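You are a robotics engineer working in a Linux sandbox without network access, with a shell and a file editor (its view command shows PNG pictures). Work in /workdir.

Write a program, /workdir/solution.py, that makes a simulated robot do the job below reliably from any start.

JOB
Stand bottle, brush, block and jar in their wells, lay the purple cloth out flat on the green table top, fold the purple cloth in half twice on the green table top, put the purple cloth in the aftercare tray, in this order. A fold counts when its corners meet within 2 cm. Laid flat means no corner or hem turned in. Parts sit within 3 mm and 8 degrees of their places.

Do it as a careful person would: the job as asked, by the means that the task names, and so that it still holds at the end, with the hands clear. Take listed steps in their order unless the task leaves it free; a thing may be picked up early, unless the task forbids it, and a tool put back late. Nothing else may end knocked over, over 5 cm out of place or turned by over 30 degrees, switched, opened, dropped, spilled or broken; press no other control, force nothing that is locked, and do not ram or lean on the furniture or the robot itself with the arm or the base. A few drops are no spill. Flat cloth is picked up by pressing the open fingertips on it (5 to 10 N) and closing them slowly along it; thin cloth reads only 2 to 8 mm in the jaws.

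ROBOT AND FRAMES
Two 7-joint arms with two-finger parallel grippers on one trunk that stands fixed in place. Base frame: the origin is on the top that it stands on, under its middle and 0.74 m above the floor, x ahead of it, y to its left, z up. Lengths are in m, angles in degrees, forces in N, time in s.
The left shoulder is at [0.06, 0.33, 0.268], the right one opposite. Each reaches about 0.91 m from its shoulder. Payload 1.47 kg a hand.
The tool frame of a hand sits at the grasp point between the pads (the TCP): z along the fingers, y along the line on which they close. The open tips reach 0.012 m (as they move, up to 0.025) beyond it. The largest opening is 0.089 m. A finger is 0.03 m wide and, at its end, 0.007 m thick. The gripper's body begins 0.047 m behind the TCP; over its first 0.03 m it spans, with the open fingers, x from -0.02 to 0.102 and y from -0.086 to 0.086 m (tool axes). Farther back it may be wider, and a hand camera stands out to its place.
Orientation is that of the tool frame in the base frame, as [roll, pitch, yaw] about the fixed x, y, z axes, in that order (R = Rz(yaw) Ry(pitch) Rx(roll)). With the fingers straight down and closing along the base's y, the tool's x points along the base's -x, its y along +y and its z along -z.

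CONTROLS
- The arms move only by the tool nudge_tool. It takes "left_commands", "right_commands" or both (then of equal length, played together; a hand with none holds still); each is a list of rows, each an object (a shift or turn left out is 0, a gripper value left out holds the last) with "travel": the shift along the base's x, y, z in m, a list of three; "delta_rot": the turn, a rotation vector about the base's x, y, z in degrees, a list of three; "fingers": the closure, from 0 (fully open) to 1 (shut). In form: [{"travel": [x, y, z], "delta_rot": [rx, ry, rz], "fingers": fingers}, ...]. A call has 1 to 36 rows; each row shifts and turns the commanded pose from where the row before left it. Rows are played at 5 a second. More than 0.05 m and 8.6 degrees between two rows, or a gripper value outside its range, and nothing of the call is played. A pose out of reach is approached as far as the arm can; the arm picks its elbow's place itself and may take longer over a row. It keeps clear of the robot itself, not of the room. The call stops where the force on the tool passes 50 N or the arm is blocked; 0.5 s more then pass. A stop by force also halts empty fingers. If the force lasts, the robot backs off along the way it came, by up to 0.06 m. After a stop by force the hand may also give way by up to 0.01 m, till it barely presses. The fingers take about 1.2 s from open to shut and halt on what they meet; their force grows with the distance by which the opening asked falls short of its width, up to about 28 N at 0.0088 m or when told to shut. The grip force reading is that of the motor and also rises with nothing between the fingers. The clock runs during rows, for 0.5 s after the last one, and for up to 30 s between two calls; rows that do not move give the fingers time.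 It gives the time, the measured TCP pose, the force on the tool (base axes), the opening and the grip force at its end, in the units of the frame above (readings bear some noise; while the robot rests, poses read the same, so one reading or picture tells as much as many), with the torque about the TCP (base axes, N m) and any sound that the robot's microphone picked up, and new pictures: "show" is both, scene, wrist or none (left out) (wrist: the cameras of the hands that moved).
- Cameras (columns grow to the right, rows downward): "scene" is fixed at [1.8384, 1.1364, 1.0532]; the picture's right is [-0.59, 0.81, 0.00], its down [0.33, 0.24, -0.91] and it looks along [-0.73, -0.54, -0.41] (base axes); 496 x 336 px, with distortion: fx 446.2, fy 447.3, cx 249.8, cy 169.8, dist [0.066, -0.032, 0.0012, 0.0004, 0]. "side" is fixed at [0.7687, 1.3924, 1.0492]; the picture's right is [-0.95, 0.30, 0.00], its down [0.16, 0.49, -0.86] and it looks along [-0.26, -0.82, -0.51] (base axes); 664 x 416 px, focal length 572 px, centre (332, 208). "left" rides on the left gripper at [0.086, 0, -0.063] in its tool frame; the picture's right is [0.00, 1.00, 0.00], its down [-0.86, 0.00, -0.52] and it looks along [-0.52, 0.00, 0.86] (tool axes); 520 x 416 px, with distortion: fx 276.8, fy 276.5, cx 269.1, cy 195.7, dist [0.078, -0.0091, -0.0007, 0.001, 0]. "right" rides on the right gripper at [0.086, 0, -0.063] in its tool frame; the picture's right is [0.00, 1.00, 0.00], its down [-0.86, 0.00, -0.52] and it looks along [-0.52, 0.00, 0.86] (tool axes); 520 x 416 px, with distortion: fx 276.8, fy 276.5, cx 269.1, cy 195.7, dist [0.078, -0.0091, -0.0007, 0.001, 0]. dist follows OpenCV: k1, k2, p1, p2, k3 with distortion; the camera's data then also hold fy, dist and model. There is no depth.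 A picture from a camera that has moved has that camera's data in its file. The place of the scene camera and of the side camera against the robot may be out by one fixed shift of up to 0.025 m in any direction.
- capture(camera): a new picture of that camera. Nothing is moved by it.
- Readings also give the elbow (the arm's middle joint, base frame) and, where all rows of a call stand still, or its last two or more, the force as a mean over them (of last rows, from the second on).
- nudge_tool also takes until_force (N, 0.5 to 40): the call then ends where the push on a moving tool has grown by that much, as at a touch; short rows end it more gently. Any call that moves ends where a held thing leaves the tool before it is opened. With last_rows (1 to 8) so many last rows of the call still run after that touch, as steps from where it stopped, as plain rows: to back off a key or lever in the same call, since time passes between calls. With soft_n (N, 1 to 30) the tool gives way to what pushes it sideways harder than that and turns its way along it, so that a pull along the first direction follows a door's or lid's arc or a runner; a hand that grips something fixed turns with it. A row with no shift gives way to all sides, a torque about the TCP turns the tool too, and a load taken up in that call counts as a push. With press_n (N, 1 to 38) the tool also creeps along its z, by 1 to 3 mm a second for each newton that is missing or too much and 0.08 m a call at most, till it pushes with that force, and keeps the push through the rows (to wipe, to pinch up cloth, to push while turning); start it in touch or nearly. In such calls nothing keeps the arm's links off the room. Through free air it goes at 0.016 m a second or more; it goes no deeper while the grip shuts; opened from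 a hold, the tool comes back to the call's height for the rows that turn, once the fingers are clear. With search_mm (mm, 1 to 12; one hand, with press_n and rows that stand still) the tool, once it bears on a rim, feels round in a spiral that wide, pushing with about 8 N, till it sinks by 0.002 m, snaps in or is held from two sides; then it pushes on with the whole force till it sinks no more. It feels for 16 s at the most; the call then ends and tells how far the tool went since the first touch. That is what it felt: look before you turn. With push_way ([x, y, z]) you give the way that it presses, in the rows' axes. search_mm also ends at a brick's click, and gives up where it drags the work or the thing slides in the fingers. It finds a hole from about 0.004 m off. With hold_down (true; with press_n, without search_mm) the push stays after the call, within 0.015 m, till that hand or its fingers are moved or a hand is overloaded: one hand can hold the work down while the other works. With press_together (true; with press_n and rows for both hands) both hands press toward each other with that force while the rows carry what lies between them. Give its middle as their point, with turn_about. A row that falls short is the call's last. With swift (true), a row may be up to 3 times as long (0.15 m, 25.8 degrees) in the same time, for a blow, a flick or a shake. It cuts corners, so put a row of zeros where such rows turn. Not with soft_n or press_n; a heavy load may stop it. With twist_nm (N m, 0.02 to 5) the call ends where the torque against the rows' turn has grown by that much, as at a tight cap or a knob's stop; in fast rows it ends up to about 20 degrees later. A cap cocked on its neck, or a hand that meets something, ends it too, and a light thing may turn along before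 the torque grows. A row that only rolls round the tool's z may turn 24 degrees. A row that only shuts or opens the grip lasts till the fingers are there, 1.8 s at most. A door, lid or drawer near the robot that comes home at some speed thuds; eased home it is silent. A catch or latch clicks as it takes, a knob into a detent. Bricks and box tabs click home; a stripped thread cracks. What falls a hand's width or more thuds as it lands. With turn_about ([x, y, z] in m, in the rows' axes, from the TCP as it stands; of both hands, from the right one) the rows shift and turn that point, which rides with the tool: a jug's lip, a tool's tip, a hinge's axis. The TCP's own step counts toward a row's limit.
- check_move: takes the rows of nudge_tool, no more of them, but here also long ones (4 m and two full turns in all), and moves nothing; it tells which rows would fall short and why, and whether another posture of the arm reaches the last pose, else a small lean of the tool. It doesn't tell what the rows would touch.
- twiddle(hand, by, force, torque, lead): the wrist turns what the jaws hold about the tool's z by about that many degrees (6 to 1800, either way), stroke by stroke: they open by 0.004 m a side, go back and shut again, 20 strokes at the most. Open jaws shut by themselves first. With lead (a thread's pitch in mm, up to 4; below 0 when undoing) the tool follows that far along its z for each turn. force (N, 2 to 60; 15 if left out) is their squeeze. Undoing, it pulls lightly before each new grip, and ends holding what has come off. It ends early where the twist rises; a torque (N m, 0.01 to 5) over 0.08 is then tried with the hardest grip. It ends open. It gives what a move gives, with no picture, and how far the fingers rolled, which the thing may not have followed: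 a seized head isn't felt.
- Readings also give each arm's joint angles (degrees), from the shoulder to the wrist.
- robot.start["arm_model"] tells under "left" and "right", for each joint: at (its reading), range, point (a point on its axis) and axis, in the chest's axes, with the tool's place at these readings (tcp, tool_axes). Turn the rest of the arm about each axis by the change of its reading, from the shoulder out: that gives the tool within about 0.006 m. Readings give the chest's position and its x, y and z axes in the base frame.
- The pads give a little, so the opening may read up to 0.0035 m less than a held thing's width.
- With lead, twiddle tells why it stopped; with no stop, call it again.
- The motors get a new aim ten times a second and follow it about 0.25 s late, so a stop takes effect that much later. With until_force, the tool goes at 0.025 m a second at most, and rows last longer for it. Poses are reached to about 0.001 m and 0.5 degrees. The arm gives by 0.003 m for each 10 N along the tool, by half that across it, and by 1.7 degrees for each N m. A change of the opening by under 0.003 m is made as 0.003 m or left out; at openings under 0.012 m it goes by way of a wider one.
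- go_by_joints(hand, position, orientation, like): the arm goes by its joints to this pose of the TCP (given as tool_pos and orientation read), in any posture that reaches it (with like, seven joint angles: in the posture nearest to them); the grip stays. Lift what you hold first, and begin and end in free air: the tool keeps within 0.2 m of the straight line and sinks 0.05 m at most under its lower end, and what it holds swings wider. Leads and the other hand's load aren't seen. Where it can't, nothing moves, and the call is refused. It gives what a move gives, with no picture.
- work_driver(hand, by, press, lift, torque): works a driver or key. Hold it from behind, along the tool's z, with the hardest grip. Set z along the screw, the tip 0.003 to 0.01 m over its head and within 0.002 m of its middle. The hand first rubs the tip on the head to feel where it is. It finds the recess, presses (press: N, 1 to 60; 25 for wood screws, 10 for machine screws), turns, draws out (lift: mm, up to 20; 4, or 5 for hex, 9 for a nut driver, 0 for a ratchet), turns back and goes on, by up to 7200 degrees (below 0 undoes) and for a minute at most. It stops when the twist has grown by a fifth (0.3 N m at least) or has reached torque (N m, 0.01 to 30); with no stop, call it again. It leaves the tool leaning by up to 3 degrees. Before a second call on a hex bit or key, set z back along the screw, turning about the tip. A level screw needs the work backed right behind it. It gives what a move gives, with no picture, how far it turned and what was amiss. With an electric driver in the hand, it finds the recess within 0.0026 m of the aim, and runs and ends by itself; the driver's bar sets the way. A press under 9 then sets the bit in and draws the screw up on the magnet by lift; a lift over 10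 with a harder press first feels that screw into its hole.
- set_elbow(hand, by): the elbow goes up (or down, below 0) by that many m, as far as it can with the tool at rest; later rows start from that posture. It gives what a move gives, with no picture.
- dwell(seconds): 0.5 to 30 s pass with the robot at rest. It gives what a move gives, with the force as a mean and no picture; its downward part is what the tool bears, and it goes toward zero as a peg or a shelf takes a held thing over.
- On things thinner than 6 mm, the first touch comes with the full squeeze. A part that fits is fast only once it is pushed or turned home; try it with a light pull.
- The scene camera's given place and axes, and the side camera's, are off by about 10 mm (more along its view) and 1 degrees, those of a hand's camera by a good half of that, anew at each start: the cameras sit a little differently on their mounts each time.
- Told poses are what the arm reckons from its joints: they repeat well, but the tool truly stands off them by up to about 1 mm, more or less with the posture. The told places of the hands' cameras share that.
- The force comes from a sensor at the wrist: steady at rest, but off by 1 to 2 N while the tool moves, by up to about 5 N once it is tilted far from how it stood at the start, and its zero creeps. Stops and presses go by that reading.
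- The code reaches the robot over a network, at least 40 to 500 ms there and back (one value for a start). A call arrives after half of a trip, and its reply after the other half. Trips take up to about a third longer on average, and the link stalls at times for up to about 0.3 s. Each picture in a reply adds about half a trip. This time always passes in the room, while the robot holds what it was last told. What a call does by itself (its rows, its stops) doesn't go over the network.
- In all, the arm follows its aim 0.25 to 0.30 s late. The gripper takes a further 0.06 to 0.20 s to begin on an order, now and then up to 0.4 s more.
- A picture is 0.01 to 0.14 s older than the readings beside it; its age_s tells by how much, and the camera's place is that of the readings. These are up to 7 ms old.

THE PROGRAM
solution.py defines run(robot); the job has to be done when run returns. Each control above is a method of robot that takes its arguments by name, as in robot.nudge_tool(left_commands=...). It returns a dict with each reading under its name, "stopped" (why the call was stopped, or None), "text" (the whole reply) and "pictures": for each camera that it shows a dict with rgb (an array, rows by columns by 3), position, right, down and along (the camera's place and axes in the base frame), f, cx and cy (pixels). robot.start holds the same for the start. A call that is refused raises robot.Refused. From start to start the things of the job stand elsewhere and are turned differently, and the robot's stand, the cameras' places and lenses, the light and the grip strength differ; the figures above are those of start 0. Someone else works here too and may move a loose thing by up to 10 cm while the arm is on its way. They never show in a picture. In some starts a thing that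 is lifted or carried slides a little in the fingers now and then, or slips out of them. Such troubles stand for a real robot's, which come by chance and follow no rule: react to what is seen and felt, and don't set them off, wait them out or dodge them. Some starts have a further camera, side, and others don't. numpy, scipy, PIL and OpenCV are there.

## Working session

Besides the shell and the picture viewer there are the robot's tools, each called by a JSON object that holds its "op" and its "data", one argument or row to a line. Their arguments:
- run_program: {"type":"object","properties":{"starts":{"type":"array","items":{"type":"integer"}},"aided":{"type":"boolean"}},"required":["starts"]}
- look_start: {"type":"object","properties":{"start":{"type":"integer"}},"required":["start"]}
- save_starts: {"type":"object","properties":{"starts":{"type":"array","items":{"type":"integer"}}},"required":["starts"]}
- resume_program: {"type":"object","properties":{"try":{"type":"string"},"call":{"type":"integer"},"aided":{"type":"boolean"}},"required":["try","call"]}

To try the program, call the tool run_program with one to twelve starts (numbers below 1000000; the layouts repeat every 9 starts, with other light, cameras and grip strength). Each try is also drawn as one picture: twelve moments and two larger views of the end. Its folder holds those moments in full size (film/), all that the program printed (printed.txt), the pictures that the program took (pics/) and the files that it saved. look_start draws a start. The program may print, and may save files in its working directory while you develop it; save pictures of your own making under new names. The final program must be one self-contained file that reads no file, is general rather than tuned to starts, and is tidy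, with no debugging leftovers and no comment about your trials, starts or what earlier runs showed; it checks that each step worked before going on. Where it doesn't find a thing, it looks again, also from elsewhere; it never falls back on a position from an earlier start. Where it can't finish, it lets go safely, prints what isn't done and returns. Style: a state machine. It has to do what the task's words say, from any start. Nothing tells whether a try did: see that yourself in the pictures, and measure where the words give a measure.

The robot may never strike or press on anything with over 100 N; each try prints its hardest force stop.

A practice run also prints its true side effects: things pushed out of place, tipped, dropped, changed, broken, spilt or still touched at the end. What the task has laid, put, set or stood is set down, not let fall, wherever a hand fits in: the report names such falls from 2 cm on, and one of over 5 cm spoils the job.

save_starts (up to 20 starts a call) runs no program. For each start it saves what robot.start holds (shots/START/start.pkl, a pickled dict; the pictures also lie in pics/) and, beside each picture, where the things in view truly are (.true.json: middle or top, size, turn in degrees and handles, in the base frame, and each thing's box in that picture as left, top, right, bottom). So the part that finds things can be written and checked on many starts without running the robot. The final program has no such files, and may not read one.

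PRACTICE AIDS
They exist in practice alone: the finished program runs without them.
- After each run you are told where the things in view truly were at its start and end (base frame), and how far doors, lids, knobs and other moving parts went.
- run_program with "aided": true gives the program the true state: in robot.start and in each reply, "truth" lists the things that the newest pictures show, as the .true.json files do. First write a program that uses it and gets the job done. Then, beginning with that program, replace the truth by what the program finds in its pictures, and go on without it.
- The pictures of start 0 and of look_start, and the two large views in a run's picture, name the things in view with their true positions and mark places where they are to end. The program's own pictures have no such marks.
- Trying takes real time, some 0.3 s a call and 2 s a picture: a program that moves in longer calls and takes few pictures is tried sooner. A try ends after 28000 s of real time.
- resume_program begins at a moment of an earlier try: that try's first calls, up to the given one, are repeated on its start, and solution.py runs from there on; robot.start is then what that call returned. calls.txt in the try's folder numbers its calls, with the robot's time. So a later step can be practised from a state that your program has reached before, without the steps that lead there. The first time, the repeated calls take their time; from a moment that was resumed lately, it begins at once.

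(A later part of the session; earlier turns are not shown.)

View /workdir/runs/099_start104/film.png

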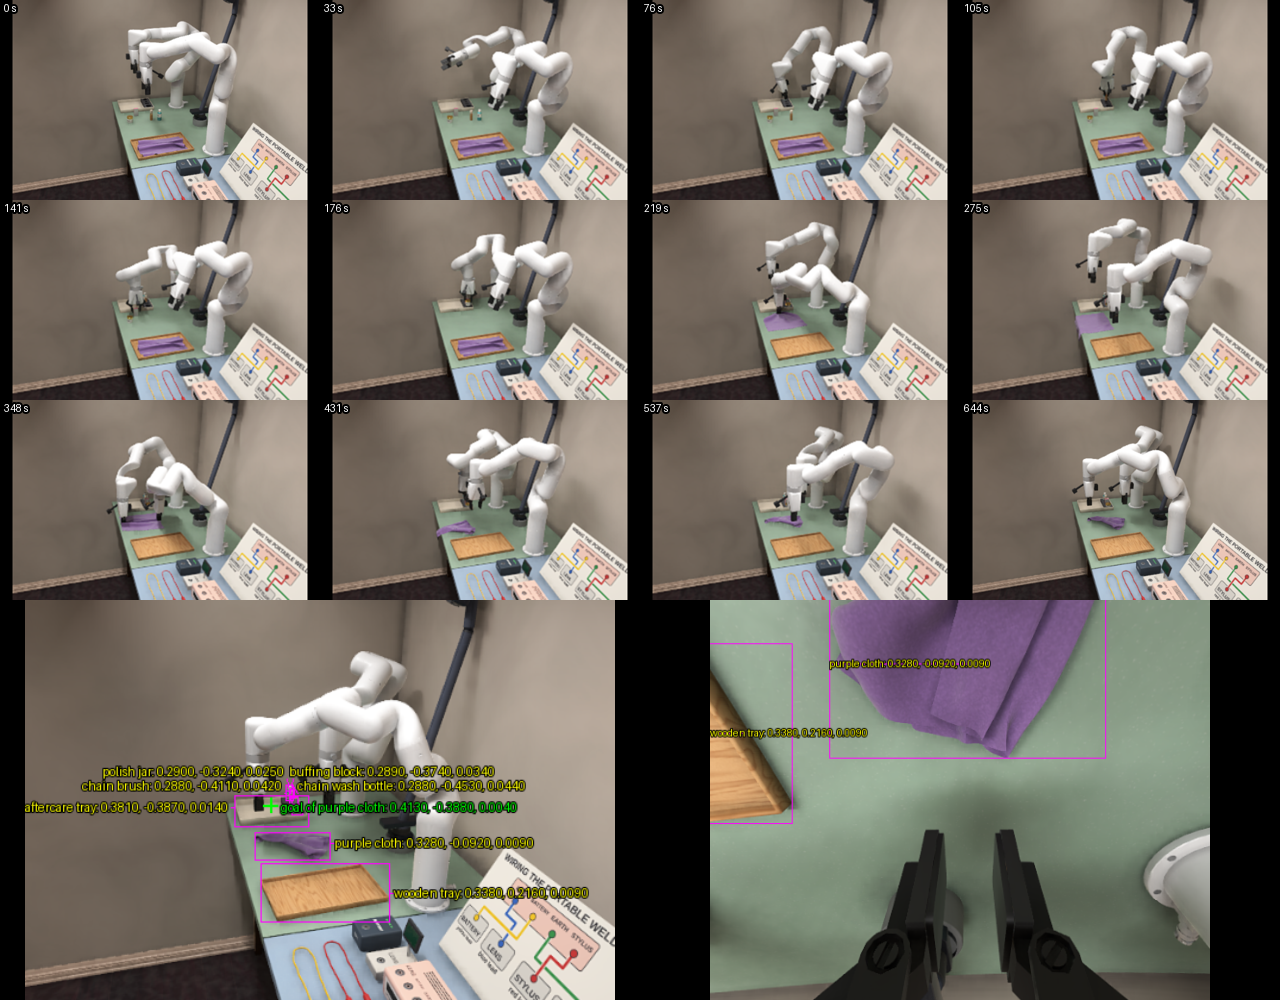

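```bash
cd /workdir && wc -l src/*.py && cat src/m_job.py
```

```text
   137 src/a_head.py
   205 src/b_arm.py
   345 src/c_rig.py
   129 src/d_view.py
   232 src/e_shapes.py
   231 src/f_things.py
   181 src/g_plan.py
   113 src/h_cloth.py
   197 src/i_fold.py
   134 src/l_scene.py
   441 src/m_job.py
  2345 total
# ---------------------------------------------------------------- the job

class State(enum.Enum):
    SURVEY = enum.auto()
    FIND_PARTS = enum.auto()
    REACH_PART = enum.auto()
    GRIP_PART = enum.auto()
    CARRY_PART = enum.auto()
    SEAT_PART = enum.auto()
    CHECK_PART = enum.auto()
    PUT_BACK_PART = enum.auto()
    SET_DOWN_PART = enum.auto()
    FIND_CLOTH = enum.auto()
    MAKE_ROOM = enum.auto()
    DRAW_CLOTH = enum.auto()
    LAY_FLAT = enum.auto()
    PULL_BACK = enum.auto()
    FOLD_ONCE = enum.auto()
    FOLD_TWICE = enum.auto()
    STOW_CLOTH = enum.auto()
    CHECK_TRAY = enum.auto()
    SHIFT_CLOTH = enum.auto()
    LET_GO = enum.auto()
    FINISH = enum.auto()
    DONE = enum.auto()


CLOTH_STEPS = ("lay the cloth flat", "fold it once", "fold it a second time", "put it in the aftercare tray")
FLAT, STRIP, PACKET, STOWED = range(1, 5)


class Job:
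    """The state machine.  Each state's method does its step and returns the next state."""

    MOST_VISITS = {State.FIND_CLOTH: 50, State.DRAW_CLOTH: 8, State.LAY_FLAT: 8, State.PULL_BACK: 8,
                   State.FOLD_ONCE: 4, State.FOLD_TWICE: 6, State.STOW_CLOTH: 5, State.SHIFT_CLOTH: 5}
    MOST_TROUBLES = 4

    def __init__(self, robot):
        self.rig, self.scene = Rig(robot), Scene()
        self.visits, self.troubles = collections.Counter(), collections.Counter()
        self.views, self.failed_picks = [], []
        self.transfer = self.gripped = self.cloth = self.expected = self.shift = None
        self.trailing = np.array([0, 1.0, 0])
        self.steps_done, self.eased = 0, False

    def run(self):
        state = State.SURVEY
        while state is not State.DONE:
            state = self.step(state)

    def step(self, state):
        self.visits[state] += 1
        if self.visits[state] > self.MOST_VISITS.get(state, 30):
            return State.FINISH
        try:
            return getattr(self, state.name.lower())()
        except (Trouble, self.rig.robot.Refused) as trouble:
            print(f"{state.name}: {trouble}")
            return self.after_trouble(state)

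    def after_trouble(self, state):
        self.troubles[state, self.part] += 1
        if state is State.FINISH:
            return State.DONE
        if state is State.GRIP_PART:
            self.failed_picks.append(self.transfer.pick)
        if state in (State.CARRY_PART, State.SEAT_PART) and self.holds_part():
            return State.PUT_BACK_PART
        return State.FINISH if self.troubles[state, self.part] > self.MOST_TROUBLES else State.LET_GO

    def let_go(self):
        """Free the hands, then look afresh at what is to be done."""
        self.rig.let_go()
        if not (self.scene.tray and self.scene.board):
            return State.SURVEY
        return State.FIND_PARTS if self.part else State.FIND_CLOTH

    def finish(self):
        """Say what, if anything, is not done, and leave the hands empty and clear."""
        undone = [f"stand the {part.name} in its well" for part in PARTS if part not in self.scene.seated]
        undone += CLOTH_STEPS[self.steps_done:]
        print("Not done: " + ", ".join(undone) + "." if undone else "The job is done.")
        self.rig.let_go()
        return State.DONE

    @property
    def part(self):
        return next((part for part in PARTS if part not in self.scene.seated), None)

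    def holds_part(self):
        return abs(self.rig.opening("right") - self.transfer.width) < 0.005

    # ------------------------------------------------------------ looking round

    def survey(self):
        """Look at the table from several sides, to find the trays and the cameras' true places."""
        rig, scene = self.rig, self.scene
        aside = ((0, 0), (0.03, -0.07), (-0.03, 0.05))[self.troubles[State.SURVEY, self.part] % 3]
        for hand, thing, point in (("left", WoodenTray, (0.32, 0.2)), ("right", Tray, (0.32, -0.27))):
            views = [rig.look_at(hand, np.add(point, aside), 0.42, (0, 30, -30, 60, -60)),
                     rig.look_at(hand, np.add(point, aside), 0.34)]
            pose = calibrate_on(views, thing)
            if not pose:
                raise Trouble(f"the {hand} camera's pictures of the tray do not agree")
            if thing is Tray:
                scene.tray = pose
            else:
                scene.board = pose
        scene.update_wells(views)
        self.views = views
        return State.FIND_PARTS if scene.find_parts(views) or scene.seated else State.REACH_PART

    def see_tray(self):
        """A picture of the aftercare tray from its far side, where no part hides another."""
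        rig, scene = self.rig, self.scene
        for _ in range(3):
            before = scene.tray
            view = rig.look_at("right", before.apply((-0.04, 0, 0)), 0.3, (180, 200, 160), (0, -12, 12),
                               scene.obstacles())
            if not scene.update_tray([view]):
                scene.update_tray([rig.look_at("right", (0.33, -0.3), 0.42)])
            elif np.linalg.norm(scene.tray.p - before.p) < 0.03:
                return view
        raise Trouble("the aftercare tray is not to be seen")

    def find_parts(self):
        """See which parts stand in their wells, and look for the others from more and more places."""
        rig, scene = self.rig, self.scene
        self.views = views = [self.see_tray()]
        scene.update_wells(views)
        missing = [part for part in PARTS if part not in scene.seated]
        for point, height, yaws in (((0.36, -0.2), 0.4, (180, 210, 150)), ((0.33, -0.23), 0.36, (270, 240, 90)),
                                    ((0.4, -0.08), 0.36, (180, 150, 210)), ((0.25, -0.12), 0.36, (240, 210, 180))):
            if missing:
                views.append(rig.look_at("right", point, height, yaws))
                scene.update_board(views)
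                missing = scene.find_parts(views)
        if self.part in missing:
            raise Trouble(f"the {self.part.name} is not to be seen")
        return State.REACH_PART if self.part else State.FIND_CLOTH

    # ------------------------------------------------------------ the parts

    def reach_part(self):
        """Hover over the part and make sure that it still stands there."""
        rig, scene, part = self.rig, self.scene, self.part
        before = scene.loose[part]
        plan = plan_transfer(rig, part, before, part.seat(scene.tray), scene.obstacles(part), self.failed_picks)
        rig.travel("right", plan.hover, [plan.pick, *plan.way, plan.place, plan.place.raised(0.1)],
                   0.08, scene.obstacles(), plan.posture)
        now = scene.find_part([rig.look("right")] + ([] if plan.into_well else self.views), part)
        if not now:
            raise Trouble(f"the {part.name} is not where it was")
        shift = part.middle(now) - part.middle(before)
        if np.linalg.norm(shift) > 0.005 or abs(now.R[:, 2] @ before.R[:, 2]) < 0.99:
            return State.REACH_PART
        self.transfer = replace(plan, pick=plan.pick.shifted(shift))
        return State.GRIP_PART

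    def grip_part(self):
        rig, part, plan = self.rig, self.part, self.transfer
        rig.move({"right": [plan.hover]}, openings={"right": plan.width + 0.016}, rest=2)
        if rig.move({"right": [plan.pick]}, 0.025, rest=1, until_force=6):
            raise Trouble(f"the fingers met something on the way to the {part.name}")
        rig.grip({"right": plan.width - 0.012}, steps=3)
        if not self.holds_part():
            raise Trouble(f"the fingers did not close on the {part.name}")
        if plan.into_well:
            view = self.scene.of_held(rig.look("right"), part)
            held = foot_in_view(view, part, view.tool @ plan.grasp.inverse())
            self.transfer = replace(plan, grasp=held.inverse() @ view.tool)
            self.gripped = pose_in_hand(view, part, self.transfer.grasp.inverse())
        del self.scene.loose[part]
        return State.CARRY_PART

    def carry_part(self):
        rig, plan = self.rig, self.transfer
        rig.move({"right": plan.way[:1]}, 0.1)
        rig.move({"right": [*plan.way[1:], plan.place.raised(0.032)]}, 0.15, rest=2)
        return State.SEAT_PART if plan.into_well else State.SET_DOWN_PART

    def seat_part(self):
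        """Line the part up with its well by a picture that shows both, and lower it in."""
        rig, scene, part, plan = self.rig, self.scene, self.part, self.transfer
        if not self.holds_part():
            raise Trouble(f"the {part.name} has slipped out")
        view = rig.look("right")
        slide = pose_in_hand(scene.of_held(view, part), part, self.gripped) @ self.gripped.inverse()
        held = slide @ plan.grasp.inverse()
        print('slide', held.p - plan.grasp.inverse().p, held.turn_to(plan.grasp.inverse()))
        if np.linalg.norm(held.apply(part.corners) - plan.grasp.local(part.corners), axis=1).max() < 0.003:
            held = plan.grasp.inverse()
        held = foot_in_view(scene.of_held(view, part), part, view.tool @ held)
        if not scene.update_tray([view], [held.apply(part.corners)]):
            raise Trouble("the tray is not where it was")
        seat = scene.well_in_view(view, part, held)
        spin = bearing(held.R[:, 0]) if part.round else bearing(seat.R[:, 0])
        upright = turn(UP, wrap(spin - bearing(held.R[:, 0]), 180) + bearing(held.R[:, 0]))
        place = Pose(seat.p, upright) @ held.inverse() @ view.tool
        place = Pose(place.p + rig.aim["right"].p - view.tool.p, place.R)
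        print('step', place.p - rig.aim['right'].p, rig.aim['right'].turn_to(place))
        rig.move({"right": [place.raised(0.028)]}, 0.05, rest=1)
        rig.move({"right": [place.raised(-0.004)]}, 0.02, until_force=5)
        if rig.pose("right").p[2] > place.p[2] + 0.006:
            rig.play({"right": [{}] * 5}, press_n=6, search_mm=4, push_way=[0, 0, -1])
        if rig.pose("right").p[2] > place.p[2] + 0.012:
            rig.move({"right": [place.raised(0.032)]}, 0.05, rest=2)
            raise Trouble(f"the {part.name} does not go into its well")
        rig.grip({"right": plan.width + 0.008})
        rig.move({"right": [rig.aim["right"].raised(0.07)]}, 0.1, rest=1)
        return State.CHECK_PART

    def check_part(self):
        scene, part = self.scene, self.part
        views = [self.rig.look("right")]
        body = part.seat(scene.tray).apply(part.corners)
        if not (scene.update_tray(views, [body]) and scene.sits_in_well(views, part)):
            return State.FIND_PARTS
        scene.seated.add(part)
        return State.REACH_PART if self.part in scene.loose else State.FIND_PARTS

    def put_back_part(self):
        """Set the held part down where it came from, so that the hand is free to look round."""
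        rig, plan = self.rig, self.transfer
        way = [rig.aim["right"], *plan.way[::-1]]
        nearest = 1 + int(np.argmin([np.linalg.norm(pose.p - way[0].p) for pose in way[1:]]))
        rig.move({"right": way[nearest:]}, 0.1)
        self.transfer = replace(plan, place=plan.pick)
        return State.SET_DOWN_PART

    def set_down_part(self):
        rig, plan = self.rig, self.transfer
        rig.move({"right": [plan.place.raised(-0.006)]}, 0.025, until_force=3)
        rig.grip({"right": plan.width + 0.012}, steps=3)
        rig.withdraw({"right": 0.09 * UP})
        return State.FIND_PARTS

    # ------------------------------------------------------------ the cloth

    def park(self, hand):
        place = np.array([0.4, 0.26 if hand == "left" else -0.41, 0.22])
        if np.linalg.norm(self.rig.aim[hand].p - place) > 0.02:
            self.rig.travel(hand, Pose(place, hand_axes(180)), obstacles=self.scene.obstacles())

    def see_cloth(self, z=0.002):
        """Get the whole cloth into one picture, looking where it should be and then elsewhere."""
        rig, scene = self.rig, self.scene
        places = [scene.board.p if self.expected is None else self.expected, (0.36, -0.13), (0.34, 0.2), (0.33, -0.3)]
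        for attempt in range(7):
            if not places:
                break
            place = places.pop(0)
            hand, other = HANDS if place[1] > 0.05 else HANDS[::-1]
            self.park(other)
            view = rig.look_at(hand, (np.clip(place[0], 0.3, 0.42), place[1]), 0.39 + 0.015 * attempt,
                               obstacles=scene.obstacles())
            self.cloth = cloth = Patch.seen_in(view, z)
            if cloth and not len(cloth.cut):
                self.expected = cloth.middle
                return view
            if cloth:
                places.insert(0, cloth.middle + 0.025 * unit(cloth.cut.mean(0) - cloth.middle))
        raise Trouble("the cloth is not to be seen")

    def find_cloth(self):
        """See how the cloth lies, and so what is to be done with it next."""
        scene = self.scene
        view = self.see_cloth()
        cloth, half = self.cloth, CLOTH_SIDE / 2
        scene.update_edge([view])
        scene.update_board([view])
        if view.camera is self.rig.cameras["right"] and not scene.update_tray([view]):
            self.see_tray()
        print('cloth', cloth.corners[:, :2].round(4).tolist(), cloth.sides, round(cloth.area / CLOTH_SIDE ** 2, 3))
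        if self.steps_done >= PACKET and scene.in_compartment(cloth.middle[None], 0.0):
            return State.CHECK_TRAY
        play = 0.004 * np.clip(1 + self.visits[State.LAY_FLAT], 2, 4)
        if cloth.is_rectangle(CLOTH_SIDE, CLOTH_SIDE, play) and cloth.middle[1] < 0.05:
            self.steps_done = FLAT
            return State.FOLD_ONCE
        if self.steps_done in (FLAT, STRIP) and cloth.is_rectangle(CLOTH_SIDE, half, 0.014):
            self.steps_done = STRIP
            self.shift = shift_to_edge(cloth, CLOTH_SIDE, scene.edge, STRIP_OVERHANG)
            return State.SHIFT_CLOTH if self.shift else State.FOLD_TWICE
        if self.steps_done in (STRIP, PACKET) and cloth.is_rectangle(half, half, 0.016):
            self.steps_done = PACKET
            self.shift = shift_to_edge(cloth, half, scene.edge, PACKET_OVERHANG)
            return State.SHIFT_CLOTH if self.shift else State.STOW_CLOTH
        self.steps_done = 0
        if cloth.middle[1] > 0.05:
            return State.MAKE_ROOM
        if cloth.outline[:, 0].max() > scene.edge - 0.004 and pulling_bars(cloth, cloth.near_side):
            return State.PULL_BACK
        return State.LAY_FLAT if cloth.hems(self.trailing) else State.DRAW_CLOTH

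    def make_room(self):
        """Where the trays stand too close for the cloth, ease the wooden one aside."""
        rig, scene = self.rig, self.scene
        if self.eased or flat_spot(scene.obstacles(), scene.edge)[1] > 0.012:
            return State.DRAW_CLOTH
        board = Pose(scene.board.p, turn(UP, wrap(bearing(scene.board.R[:, 0]), 180)))
        along, depth = easing_push(board, scene.tray, scene.edge)
        print('push', along, depth)
        R, touch = hand_axes(bearing(board.R[:, 0]) + 180), -WoodenTray.size[1] / 2 - 0.014
        way = [tips_at(board.apply((along, touch + y, z)), R) for y, z in
               ((-0.011, 0.05), (-0.011, 0.005), (depth, 0.005), (depth - 0.012, 0.005), (depth - 0.012, 0.06))]
        self.park("right")
        rig.travel("left", way[0], way[1:], 0.0, scene.obstacles())
        rig.move({"left": way[1:2]}, 0.05, rest=3)
        self.eased = True
        rig.move({"left": way[2:3]}, 0.025, until_force=12)
        rig.move({"left": [rig.aim["left"].shifted(pose.p - way[2].p) for pose in way[3:]]}, 0.08)
        return State.FIND_CLOTH

    def draw_cloth(self):
        """Pinch the middle of the cloth's right edge and draw it out onto the free table."""
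        rig, scene = self.rig, self.scene
        spot, _ = flat_spot(scene.obstacles(), scene.edge)
        left = np.array([0, 1.0, 0])
        way = drawing_way(self.cloth, spot, scene)
        self.park("right")
        rig.travel("left", way[0], way[1:], EDGE_PINCH, scene.obstacles())
        rig.pinch(["left"], left)
        rig.move({"left": way[1:]}, 0.1, rest=2)
        rig.stroke(["left"], 0.032, -left, 5, press_n=3)
        rig.withdraw({"left": 0.06 * UP})
        self.expected, self.trailing = spot.p, left
        return State.FIND_CLOTH

    def lay_flat(self):
        """Take the cloth by two corners, let it hang, and sweep it out till that hem hangs over the table's edge.

        The sweep is brisk, so that the lower corners trail and cannot tuck themselves under.
        """
        rig, scene = self.rig, self.scene
        spot, _ = flat_spot(scene.obstacles(), scene.edge)
        try:
            paths = rig.bring_both(HEM_PINCH, scene.obstacles(), *laying_plans(self.cloth.hems(self.trailing), spot))
        except OutOfReach:
            return State.DRAW_CLOTH
        inward = unit(sum(path[2].p - path[1].p for path in paths.values()) * (1, 1, 0))
        rig.move({hand: path[1:2] for hand, path in paths.items()}, rest=1)
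        rig.pinch(HANDS, inward)
        rig.carry({hand: path[2:7] for hand, path in paths.items()})
        rig.carry({hand: path[7:] for hand, path in paths.items()}, 0.5, swift=True)
        rig.stroke(HANDS, 0.05, spot.R[:, 0], 4)
        rig.withdraw(dict.fromkeys(HANDS, (0.01, 0, 0.06)))
        self.expected, self.trailing = spot.apply((0.03, 0, 0)), -spot.R[:, 0]
        return State.FIND_CLOTH

    def pull_back(self):
        """Press on the near corners and slide the cloth back onto the table, which smooths its far hem."""
        rig, scene = self.rig, self.scene
        spot, _ = flat_spot(scene.obstacles(), scene.edge)
        paths = rig.bring_both(0.003, scene.obstacles(), ways_to_hold(pulling_bars(self.cloth, spot)))
        rig.move({hand: path[1:2] for hand, path in paths.items()}, 0.12, rest=1)
        rig.move({hand: path[2:3] for hand, path in paths.items()}, 0.04, rest=1)
        rig.slide({hand: path[3] for hand, path in paths.items()})
        self.expected = spot.p
        return State.FIND_CLOTH

    def fold_once(self):
        """Lift the flat cloth by its middle line, so that its halves meet, and sweep them out together."""
        rig, scene, corners = self.rig, self.scene, self.cloth.corners
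        near, far = corners[[0, 3]].mean(0), corners[[1, 2]].mean(0)
        crease = np.array([scene.edge - 0.012 - CLOTH_SIDE / 2, self.cloth.middle[1] + 0.105, 0])
        bars = halving_bars(near, far, crease)
        paths = rig.bring_both(HEM_PINCH, scene.obstacles(), ways_to_hold(bars, HANDS))
        rig.move({hand: path[1:2] for hand, path in paths.items()}, rest=1)
        rig.pinch(HANDS)
        rig.carry({hand: path[2:5] for hand, path in paths.items()})
        rig.carry({hand: path[5:] for hand, path in paths.items()}, 0.5, swift=True)
        rig.stroke(HANDS, 0.03, np.array([0, 1.0, 0]), 3)
        rig.withdraw(dict.fromkeys(HANDS, (0, 0.02, 0.05)), 0.06)
        return State.FIND_CLOTH

    def fold_twice(self):
        """Scoop up the strip's end where it overhangs the table, and turn it over like a page."""
        rig, scene, corners = self.rig, self.scene, self.cloth.corners
        length = min(self.cloth.sides[0], CLOTH_SIDE - BLUR) * unit(corners[1] - corners[0])
        moves = {hand: page_turn(hand, near + length + (0, 0.014 * side, 0), near + (0, 0.009 * side - 0.002, 0),
                                 scene.edge)
                 for hand, near, side in (("right", corners[0], 1), ("left", corners[3], -1))}
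        rig.bring_both(0.003, scene.obstacles(), [{hand: sum(parts, []) for hand, parts in moves.items()}])
        come, shut, arc, away = ({hand: parts[k] for hand, parts in moves.items()} for k in range(4))
        rig.scoop(come, shut)
        rig.carry(arc)
        rig.stroke(HANDS, 0.05, np.array([-1.0, 0, 0]), 5)
        rig.move({hand: path[1:] for hand, path in away.items()}, 0.08)
        return State.FIND_CLOTH

    def stow_cloth(self):
        """Scoop up the packet by its crease and lay it into the tray's compartment."""
        rig, scene = self.rig, self.scene
        come, shut, way, away = stowing_way(self.cloth.far_side.p, scene.edge, scene.tray)
        rig.travel("right", come[0], come[1:] + shut + way + away, MAX_OPENING, scene.obstacles())
        rig.scoop({"right": come}, {"right": shut})
        rig.carry({"right": way}, 0.06)
        rig.stroke(["right"], 0.02, -scene.tray.R[:, 1], 3)
        rig.withdraw({"right": 0.1 * UP}, 0.06)
        self.expected = scene.tray.apply((Tray.compartment_x, 0, 0))
        return State.CHECK_TRAY

    def check_tray(self):
        """See that the folded cloth lies within its compartment, and the parts still in their wells."""
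        scene = self.scene
        scene.update_wells([self.see_tray()])
        self.see_cloth(Tray.floor + 0.004)
        cloth, half = self.cloth, CLOTH_SIDE / 2
        print('cloth', cloth.corners[:, :2].round(4).tolist(), cloth.sides, round(cloth.area / CLOTH_SIDE ** 2, 3))
        if not scene.in_compartment(cloth.middle[None], 0.0):
            return State.FIND_CLOTH
        if not cloth.is_rectangle(half, half, 0.025):
            self.steps_done = 0
            return State.FIND_CLOTH
        if not scene.in_compartment(cloth.outline, 0.004):
            goal = scene.tray.apply((Tray.compartment_x, 0, 0))
            lead = 0.02 * unit(goal - cloth.middle)
            self.shift = [Pose(point + lead, scene.tray.R) for point in (cloth.middle, goal)]
            return State.SHIFT_CLOTH
        self.steps_done = STOWED
        return State.FIND_PARTS if self.part else State.FINISH

    def shift_cloth(self):
        """Press spread fingertips on the folded cloth, and slide it to where it is wanted."""
        rig, obstacles, opening = self.rig, self.scene.obstacles(), 0.07
        start, goal = self.shift
        stages = (start.raised(0.06), start.raised(0.02), goal.raised(0.005))
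        ways = [[tips_at(pose.p, pose.R @ hand_axes(yaw)) for pose in stages] for yaw in (180, 0, 270, 90)]
        way = max(ways, key=lambda way: min(hand_clearance(way, opening, obstacles), 0.01))
        self.park("left")
        rig.travel("right", way[0], way[1:], opening, obstacles)
        rig.move({"right": way[1:2]}, 0.05, rest=1)
        rig.slide({"right": way[2]})
        self.expected = self.cloth.middle + goal.p - start.p
        return State.FIND_CLOTH


def run(robot):
    Job(robot).run()
```

```bash
cd /workdir && cat src/a_head.py src/c_rig.py
```

```text
"""Stand four parts in their wells, lay the cloth flat, fold it twice and put it in the tray.

The job is a state machine (class Job).  Every state looks with the hand cameras,
acts, and names the next state; a step is left only after a picture has confirmed it.
Lengths are in metres, angles in degrees, positions in the robot's base frame.
"""
import collections
import copy
import enum
import itertools
from dataclasses import dataclass, field, replace

import cv2
import numpy as np
from scipy import ndimage, optimize
from scipy.spatial.transform import Rotation

UP = np.array([0.0, 0.0, 1.0])
HANDS = ("left", "right")

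# The fixed room.
TABLE_X = (-0.17, 0.54)
TABLE_Y = (-0.52, 0.375)
BACK_WALL_X = -0.185
SIDE_WALL_Y = -0.53
MAST_RADIUS = 0.07
COLUMN_RADIUS = 0.048

# The gripper.
MAX_OPENING = 0.0888
TIP = 0.0255


class Trouble(Exception):
    """A step did not go as planned; the state machine decides what follows."""


class OutOfReach(Trouble):
    """The hands cannot get at the thing as it lies."""


# ---------------------------------------------------------------- geometry

def turn(axis, degrees):
    return Rotation.from_rotvec(np.asarray(axis, float) * degrees, degrees=True).as_matrix()


def heading(degrees):
    return np.array([np.cos(np.radians(degrees)), np.sin(np.radians(degrees)), 0.0])


def bearing(vector):
    return float(np.degrees(np.arctan2(vector[1], vector[0])))


def wrap(degrees, period=360.0):
    return (degrees + period / 2) % period - period / 2


def unit(vector):
    return vector / np.maximum(np.linalg.norm(vector, axis=-1, keepdims=True), 1e-12)


def rating(entry):
    return entry[0]


def at_height(point, z):
    return np.array([point[0], point[1], z], float)


def hand_axes(yaw, tilt=0.0):
    """Fingers down.  The camera faces along `yaw`; `tilt` leans the wrist the same way."""
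    return turn(UP, yaw) @ turn((0, 1, 0), tilt) @ np.diag([-1.0, 1.0, -1.0])


@dataclass(frozen=True, eq=False)
class Pose:
    p: np.ndarray
    R: np.ndarray

    def shifted(self, by):
        return Pose(self.p + by, self.R)

    def raised(self, dz):
        return self.shifted(dz * UP)

    def nudged(self, by):
        """Shifted by by[:3] and turned by by[3:], both in its own axes."""
        return self @ Pose(by[:3], turn(by[3:], 1))

    def apply(self, points):
        return np.asarray(points) @ self.R.T + self.p

    def local(self, points):
        return (np.asarray(points) - self.p) @ self.R

    def __matmul__(self, other):
        return Pose(self.apply(other.p), self.R @ other.R)

    def inverse(self):
        return Pose(-self.p @ self.R, self.R.T)

    def turn_to(self, other):
        return Rotation.from_matrix(other.R @ self.R.T).as_rotvec(degrees=True)

    def toward(self, other, share):
        return Pose(self.p + share * (other.p - self.p), turn(self.turn_to(other), share) @ self.R)


def sample_path(poses, step=0.02, step_turn=6.0):
    """The poses after the first on a polyline, at most a step apart."""
    samples = []
    for a, b in zip(poses, poses[1:]):
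        size = max(np.linalg.norm(b.p - a.p) / step, np.linalg.norm(a.turn_to(b)) / step_turn)
        count = max(1, int(np.ceil(size)))
        samples += [a.toward(b, (k + 1) / count) for k in range(count)]
    return samples


@dataclass(frozen=True, eq=False)
class Box:
    """An obstacle: a box with rounded upright edges, standing on the origin of its pose."""
    pose: Pose
    size: tuple
    rounding: float = 0.0

    def distance(self, points):
        half = np.array(self.size) / 2
        over = np.abs(self.pose.local(points) - half[2] * UP) - half
        flat = over[..., :2] + self.rounding
        side = (np.linalg.norm(np.maximum(flat, 0), axis=-1) + np.minimum(flat.max(-1), 0)
                - self.rounding)
        both = np.stack([side, over[..., 2]], -1)
        return np.linalg.norm(np.maximum(both, 0), axis=-1) + np.minimum(both.max(-1), 0)


# ---------------------------------------------------------------- driving the robot

class Rig:
    """The robot with its commanded poses, and moves that are checked before they are made."""

    SAFE_MARGIN = 0.02
    HIGH = 0.17

    def __init__(self, robot):
        self.robot = robot
        self.reading = robot.start
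        chest = Pose(np.array(robot.start["chest position"], float),
                     np.array(robot.start["chest axes"], float).T)
        self.arms = {h: Arm(robot.start["arm_model"][h], chest) for h in HANDS}
        self.aim = {h: self.pose(h) for h in HANDS}
        self.pressed = dict.fromkeys(HANDS, False)
        self.asked = dict.fromkeys(HANDS, MAX_OPENING)
        self.chance = np.random.default_rng(0)
        self.cameras = {h: Camera(robot.start["pictures"][h], self.pose(h)) for h in HANDS}

    def pose(self, hand):
        axes = Rotation.from_euler("xyz", self.reading[hand + "_orientation"], degrees=True)
        return Pose(np.array(self.reading[hand + "_tool_pos"], float), axes.as_matrix())

    def joints(self, hand):
        return np.array([self.reading[hand + "_joint angles"]], float)

    def opening(self, hand):
        return float(self.reading[hand + "_grip_width"])

    def holds(self, hand):
        return self.opening(hand) > self.asked[hand] + 0.001

    def force(self, hand):
        return np.array(self.reading[hand + "_force"], float)

    def other_balls(self, hand):
        other = HANDS[1 - HANDS.index(hand)]
        return self.arms[other].balls(self.joints(other))[0]

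    def look(self, hand):
        picture = self.robot.capture(camera=hand)["pictures"][hand]
        return View(picture, self.cameras[hand], self.pose(hand), self.opening(hand))

    def play(self, rows, **options):
        """Play rows, given for each hand; return why the robot stopped early, if it did."""
        length = max(map(len, rows.values()))
        for first in range(0, length, 36):
            chunk = {h: (r + [{}] * length)[first:min(first + 36, length)] for h, r in rows.items()}
            self.reading = self.robot.nudge_tool(
                **{h + "_commands": r for h, r in chunk.items()}, **options)
            for hand, played in chunk.items():
                aim = self.aim[hand]
                for row in played:
                    aim = Pose(aim.p + row.get("travel", 0), turn(row.get("delta_rot", 0 * UP), 1) @ aim.R)
                    if "fingers" in row:
                        self.asked[hand] = (1 - row["fingers"]) * MAX_OPENING
                now = self.pose(hand)
                astray = np.linalg.norm(aim.p - now.p) > 0.008 or np.linalg.norm(aim.turn_to(now)) > 3
                pressing = bool(self.reading["stopped"]) or "press_n" in options
                self.aim[hand] = now if pressing or astray or self.pressed[hand] else aim
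                self.pressed[hand] = pressing
            if self.reading["stopped"]:
                return self.reading["stopped"]
        return None

    def rows(self, paths, speed):
        """Rows that take the hands through their waypoints in step, easing in and out."""
        paths = {h: [self.aim[h]] + list(path) for h, path in paths.items()}
        legs = len(next(iter(paths.values()))) - 1
        rows = {h: [] for h in paths}
        for leg in range(legs):
            shifts = {h: path[leg + 1].p - path[leg].p for h, path in paths.items()}
            turns = {h: path[leg].turn_to(path[leg + 1]) for h, path in paths.items()}
            size = max(max(np.linalg.norm(shifts[h]) / (speed / 5), np.linalg.norm(turns[h]) / 8)
                       for h in paths)
            shares = [1.0] * max(1, int(np.ceil(size)))
            if size > 1 and leg == 0:
                shares = [0.4] + shares
            if size > 1 and leg == legs - 1:
                shares = shares + [0.4]
            for share in np.array(shares) / sum(shares):
                for h in paths:
                    rows[h].append({"travel": (shifts[h] * share).tolist(),
                                    "delta_rot": (turns[h] * share).tolist()})
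        return rows

    def move(self, paths, speed=0.2, openings=None, rest=0, **options):
        """Move along waypoints; a stop that was not asked for is Trouble."""
        rows = self.rows(paths, speed)
        for hand, opening in (openings or {}).items():
            rows[hand][0]["fingers"] = closure(opening)
        stop = self.play({h: r + [{}] * rest for h, r in rows.items()}, **options)
        if stop and "until_force" not in options:
            raise Trouble(stop)
        if not stop and any(np.linalg.norm(self.pose(h).p - path[-1].p) > 0.012 for h, path in paths.items()):
            raise Trouble("the arm fell short")
        return stop

    def withdraw(self, shifts, speed=0.08):
        """Take hands that have let go away; they may be stopped once, for having lost touch."""
        paths = {hand: [self.aim[hand].shifted(shift)] for hand, shift in shifts.items()}
        if self.play(self.rows(paths, speed)):
            self.move(paths, speed)

    def grip(self, openings, steps=1, rest=2, **options):
        """Bring the fingers to these openings, in even steps."""
        rows = {h: [{"fingers": closure(w)} for w in np.linspace(self.opening(h), goal, steps + 1)[1:]]
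                + [{}] * rest for h, goal in openings.items()}
        return self.play(rows, **options)

    def margin_along(self, hand, q, poses):
        """For each starting posture, the arm's least margin along the poses."""
        arm = self.arms[hand]
        path, held = arm.follow(q, sample_path(poses))
        return np.where(held, arm.margin(path, self.other_balls(hand)).min(1), -1.0)

    def best_posture(self, hand, poses):
        """The posture at the first pose from which the others are best followed, and its margin."""
        arm, now = self.arms[hand], self.joints(hand)
        continued, held = arm.follow(now, sample_path([self.aim[hand], poses[0]]))
        q = np.vstack([continued[held, -1], arm.postures(poses[0])])
        if not len(q):
            return None, -1.0
        margins = self.margin_along(hand, q, poses)
        merit = np.minimum(margins, 1.5 * self.SAFE_MARGIN) - 2e-5 * np.linalg.norm(q - now, axis=1)
        merit[:held.sum()] += 0.01 * (margins[:held.sum()] > 0.015)
        return q[merit.argmax()], float(margins[merit.argmax()])

    def best_pair(self, paths):
        """Postures at the paths' starts that let both arms follow them in step, and their margin."""
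        counts = np.max([[len(sample_path([a, b])) for a, b in zip(p, p[1:])] for p in paths.values()], 0)
        choices = {}
        for hand, poses in paths.items():
            arm, now = self.arms[hand], self.joints(hand)
            continued, held = arm.follow(now, sample_path([self.aim[hand], poses[0]]))
            q = np.vstack([continued[held, -1], arm.postures(poses[0])])
            if not len(q):
                return None, -1.0
            steps = [a.toward(b, (k + 1) / n) for a, b, n in zip(poses, poses[1:], counts) for k in range(n)]
            path, held = arm.follow(q, steps)
            margins = np.where(held, arm.margin(path).min(1), -1.0)
            effort = 2e-5 * np.linalg.norm(q - now, axis=1)
            order = np.argsort(effort - np.minimum(margins, 1.5 * self.SAFE_MARGIN))[:12]
            choices[hand] = [(q[i], margins[i], effort[i], arm.balls(path[i])) for i in order]
        rated = []
        for left, right in itertools.product(choices["left"], choices["right"]):
            apart = np.linalg.norm(left[3][:, :, None] - right[3][:, None], axis=-1)
            margin = min(left[1], right[1], (apart - Arm.RADII[:, None] - Arm.RADII).min())
            merit = min(margin, 1.5 * self.SAFE_MARGIN) - left[2] - right[2]
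            rated.append((merit, {"left": left[0], "right": right[0]}, margin))
        return max(rated, key=rating)[1:]

    def travel(self, hand, goal, then=(), opening=None, obstacles=(), posture=None, strict=False):
        """Take an empty hand through free air to a pose from which `then` can be followed.

        `posture` is the one to change to if the present one won't do; with `strict`, no other will.
        """
        start = self.aim[hand]
        width = max(self.opening(hand), opening or 0)
        high = [start.raised(max(0, self.HIGH - start.p[2])), goal.raised(max(0, self.HIGH - goal.p[2]))]
        openings = None if opening is None else {hand: opening}
        if posture is None:
            posture, margin = self.best_posture(hand, [high[1], goal, *then])
        else:
            margin = self.margin_along(hand, posture[None], [high[1], goal, *then])[0]
        if margin < 0:
            raise Trouble(f"the {hand} arm has no clear posture there")
        here = self.arms[hand].margin(self.joints(hand), self.other_balls(hand))[0]
        needed = min(self.SAFE_MARGIN, margin - 0.003, here - 0.003)
        room = min(0.015, hand_clearance([start, goal], width, obstacles) - 0.002)
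        halfway = high[0].toward(high[1], 0.5)
        other_way = Pose(halfway.p, turn(UP, 180) @ halfway.R)
        for route in ([goal], high + [goal], [high[0], other_way, high[1], goal]):
            reached = self.arms[hand].follow(self.joints(hand), sample_path([start, *route]))[0][0, -1]
            if strict and np.abs(reached - posture).max() > 8:
                continue
            if (hand_clearance(sample_path([start, *route]), width, obstacles) > room
                    and self.margin_along(hand, self.joints(hand), [start, *route, *then])[0] > needed):
                return self.move({hand: route}, openings=openings, rest=1)
        self.rise(hand)
        self.swing(hand, high[1], posture)
        return self.move({hand: [goal]}, openings=openings, rest=1)

    def rise(self, hand):
        """Lift the hand above everything on the table, as far as the arm keeps clear; it may lean a little."""
        start, now = self.aim[hand], self.joints(hand)
        needed = min(0.003, self.margin_along(hand, now, [start, start])[0] - 0.002)
        for height, lean in itertools.product(np.arange(self.HIGH - start.p[2], 0.009, -0.02), (0, 6, -6, 12, -12)):
            leaning = Pose(start.p, turn(start.R[:, 1], lean) @ start.R)
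            path = [leaning.raised(0.004), leaning.raised(height)]
            if self.margin_along(hand, now, [start, *path])[0] > needed and self.in_reach({hand: path}, 0.12):
                return self.move({hand: path}, 0.12)
        return None

    def in_reach(self, paths, speed):
        """Whether the controller itself expects to follow these waypoints."""
        rows = self.rows(paths, speed)
        return "fall short" not in self.robot.check_move(**{h + "_commands": r for h, r in rows.items()})["text"]

    def let_go(self):
        """Lower what the hands hold till it rests, open them, and lift them clear."""
        holding = [hand for hand in HANDS if self.holds(hand)]
        if holding:
            depth = max(0.0, min(self.aim[hand].p[2] for hand in holding) - TIP)
            self.play(self.rows({hand: [self.aim[hand].raised(-depth)] for hand in holding}, 0.025), until_force=3)
            self.grip({hand: self.opening(hand) + 0.016 for hand in holding}, steps=3)
        low = [hand for hand in HANDS if self.aim[hand].p[2] < TIP + 0.01]
        if low:
            self.withdraw(dict.fromkeys(low, 0.015 * UP))
        for hand in HANDS:
            self.rise(hand)

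    def choose_pair(self, choices, opening, obstacles):
        """The first pair of paths that suits the arms well, else the best that will do, and their postures."""
        best = (0.008, None, None)
        for paths in choices:
            if all(hand_clearance(sample_path(path), opening, obstacles) > 0.001 for path in paths.values()):
                postures, margin = self.best_pair(paths)
                best = max(best, (margin, paths, postures), key=rating)
                if margin > self.SAFE_MARGIN:
                    break
        print('pair', best[0])
        return best[1:]

    def bring_both(self, opening, obstacles, *plans):
        """Take both hands to the start of a pair of paths from the first plan that offers one, and return it."""
        for choices in plans:
            paths, postures = self.choose_pair(choices, opening, obstacles)
            if paths:
                for hand in ("right", "left"):
                    self.travel(hand, paths[hand][0], (), opening, obstacles, postures[hand], strict=True)
                return paths
        raise OutOfReach("the arms cannot take this together")

    def press(self, hands, force):
        """Set the fingertips down, one hand after the other, till they push with about that force."""
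        unloaded = {hand: self.force(hand) for hand in hands}
        for hand in hands:
            if not self.move({hand: [self.aim[hand].raised(-0.04)]}, 0.025, until_force=0.7 * force):
                raise Trouble("there is nothing under the fingers")
        for _ in range(8):
            self.play({hand: [{}] * 3 for hand in hands}, press_n=force, push_way=[0, 0, -1])
            if all((self.force(hand) - unloaded[hand])[2] > 0.65 * force for hand in hands):
                break

    def slide(self, goals, force=5):
        """Press the fingertips on the cloth, slide it along the table with them, and lift off."""
        self.press(list(goals), force)
        level = {hand: [Pose(at_height(goal.p, self.aim[hand].p[2]), goal.R)] for hand, goal in goals.items()}
        self.move(level, 0.04, rest=1, press_n=force, push_way=[0, 0, -1])
        self.withdraw(dict.fromkeys(goals, 0.05 * UP))

    def pinch(self, hands, drift=None, force=7):
        """Press the open fingertips on the cloth and shut them along it, while the hands drift."""
        self.press(hands, force)
        self.stroke(hands, 0.0, drift, 8, press_n=force, push_way=[0, 0, -1])
        self.move({hand: [self.aim[hand].raised(0.006)] for hand in hands}, 0.05)
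        print('pinched', [self.opening(hand) for hand in hands])
        if min(map(self.opening, hands)) < 0.001:
            raise Trouble("the fingers have not caught the cloth")

    def scoop(self, come, shut):
        """Rise with one finger under cloth that overhangs the table, and shut the other one down on it."""
        self.move({hand: path[1:2] for hand, path in come.items()}, openings=dict.fromkeys(come, MAX_OPENING), rest=3)
        self.move({hand: path[2:4] for hand, path in come.items()}, 0.05, rest=1)
        self.move({hand: path[4:] for hand, path in come.items()}, 0.03, rest=1)
        rows = self.rows(shut, 0.1)
        for played in rows.values():
            for row, opening in zip(played, np.linspace(MAX_OPENING, 0, len(played) + 1)[1:]):
                row["fingers"] = closure(opening)
        self.play({hand: played + [{}] * 2 for hand, played in rows.items()})
        print('scooped', [self.opening(hand) for hand in come])
        if not all(map(self.holds, come)):
            self.stroke(come, MAX_OPENING, np.array([1.0, 0, 0]), 6)
            raise Trouble("the fingers have not caught the cloth's end")

    def carry(self, paths, speed=0.1, **options):
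        """Move with cloth in the hands.  If one of them loses it, go on, so that the other sets it down."""
        for _ in HANDS:
            try:
                return self.move(paths, speed, rest=2, **options)
            except Trouble:
                if min(map(self.opening, paths)) > 0.001:
                    raise
                misses = np.sum([[np.linalg.norm(pose.p - self.aim[hand].p) for pose in path]
                                 for hand, path in paths.items()], 0)
                paths = {hand: path[misses.argmin():] for hand, path in paths.items()}
        return self.move(paths, speed, rest=2, **options)

    def stroke(self, hands, opening, drift, steps, **options):
        """Open or shut by steps; with a drift, a unit vector, one finger of each hand stands still."""
        rows = {}
        for hand in hands:
            start = self.opening(hand)
            shift = 1e-5 * UP if drift is None else drift * abs(opening - start) / 2 / steps
            rows[hand] = [{"fingers": closure(w), "travel": shift.tolist()}
                          for w in np.linspace(start, opening, steps + 1)[1:]] + [{}]
        self.play(rows, **options)

    def look_at(self, hand, point, height, yaws=(180, 150, 210, 120, 240, 90, 270), tilts=(20, 5),
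                obstacles=()):
        """Look down on a point, from the first of the yaws that the arm can take with ease."""
        poses = [self.cameras[hand].over(point, height, yaw, tilt) for yaw in yaws for tilt in tilts]
        poses = [pose for pose in poses if hand_clearance([pose], MAX_OPENING, obstacles) > 0.02]
        now = self.joints(hand)
        for pose in poses:
            if self.margin_along(hand, now, [self.aim[hand].raised(0.01), pose])[0] > self.SAFE_MARGIN:
                break
        else:
            pose = max(poses, key=lambda p: min(self.best_posture(hand, [p, p])[1], self.SAFE_MARGIN))
        self.travel(hand, pose, opening=MAX_OPENING, obstacles=obstacles)
        if self.opening(hand) < MAX_OPENING - 0.002:
            self.grip({hand: MAX_OPENING})
        return self.look(hand)

    def swing(self, hand, goal, posture):
        """Change posture by the joints, along a route that keeps clear of everything."""
        arm = self.arms[hand]
        for attempt in range(5):
            now = self.joints(hand)[0]
            route = arm.route(now, posture, self.other_balls(hand), self.chance, attempt == 0)
            try:
                for q in [hop for a, b in zip([now, *route], route) for hop in arm.hops(a, b)][:-1]:
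                    p, R = arm.forward(q[None])[:2]
                    self.by_joints(hand, Pose(p[0], R[0]), q)
                if route:
                    return self.by_joints(hand, goal, posture)
            except self.robot.Refused:
                continue
        raise Trouble(f"the {hand} arm cannot change its posture")

    def by_joints(self, hand, goal, posture):
        angles = Rotation.from_matrix(goal.R).as_euler("xyz", degrees=True)
        self.reading = self.robot.go_by_joints(
            hand=hand, position=goal.p.tolist(), orientation=angles.tolist(), like=posture.tolist())
        self.aim[hand] = self.pose(hand)
        if self.reading["stopped"]:
            raise Trouble(self.reading["stopped"])


def closure(opening):
    return float(np.clip(1 - opening / MAX_OPENING, 0, 1))
```

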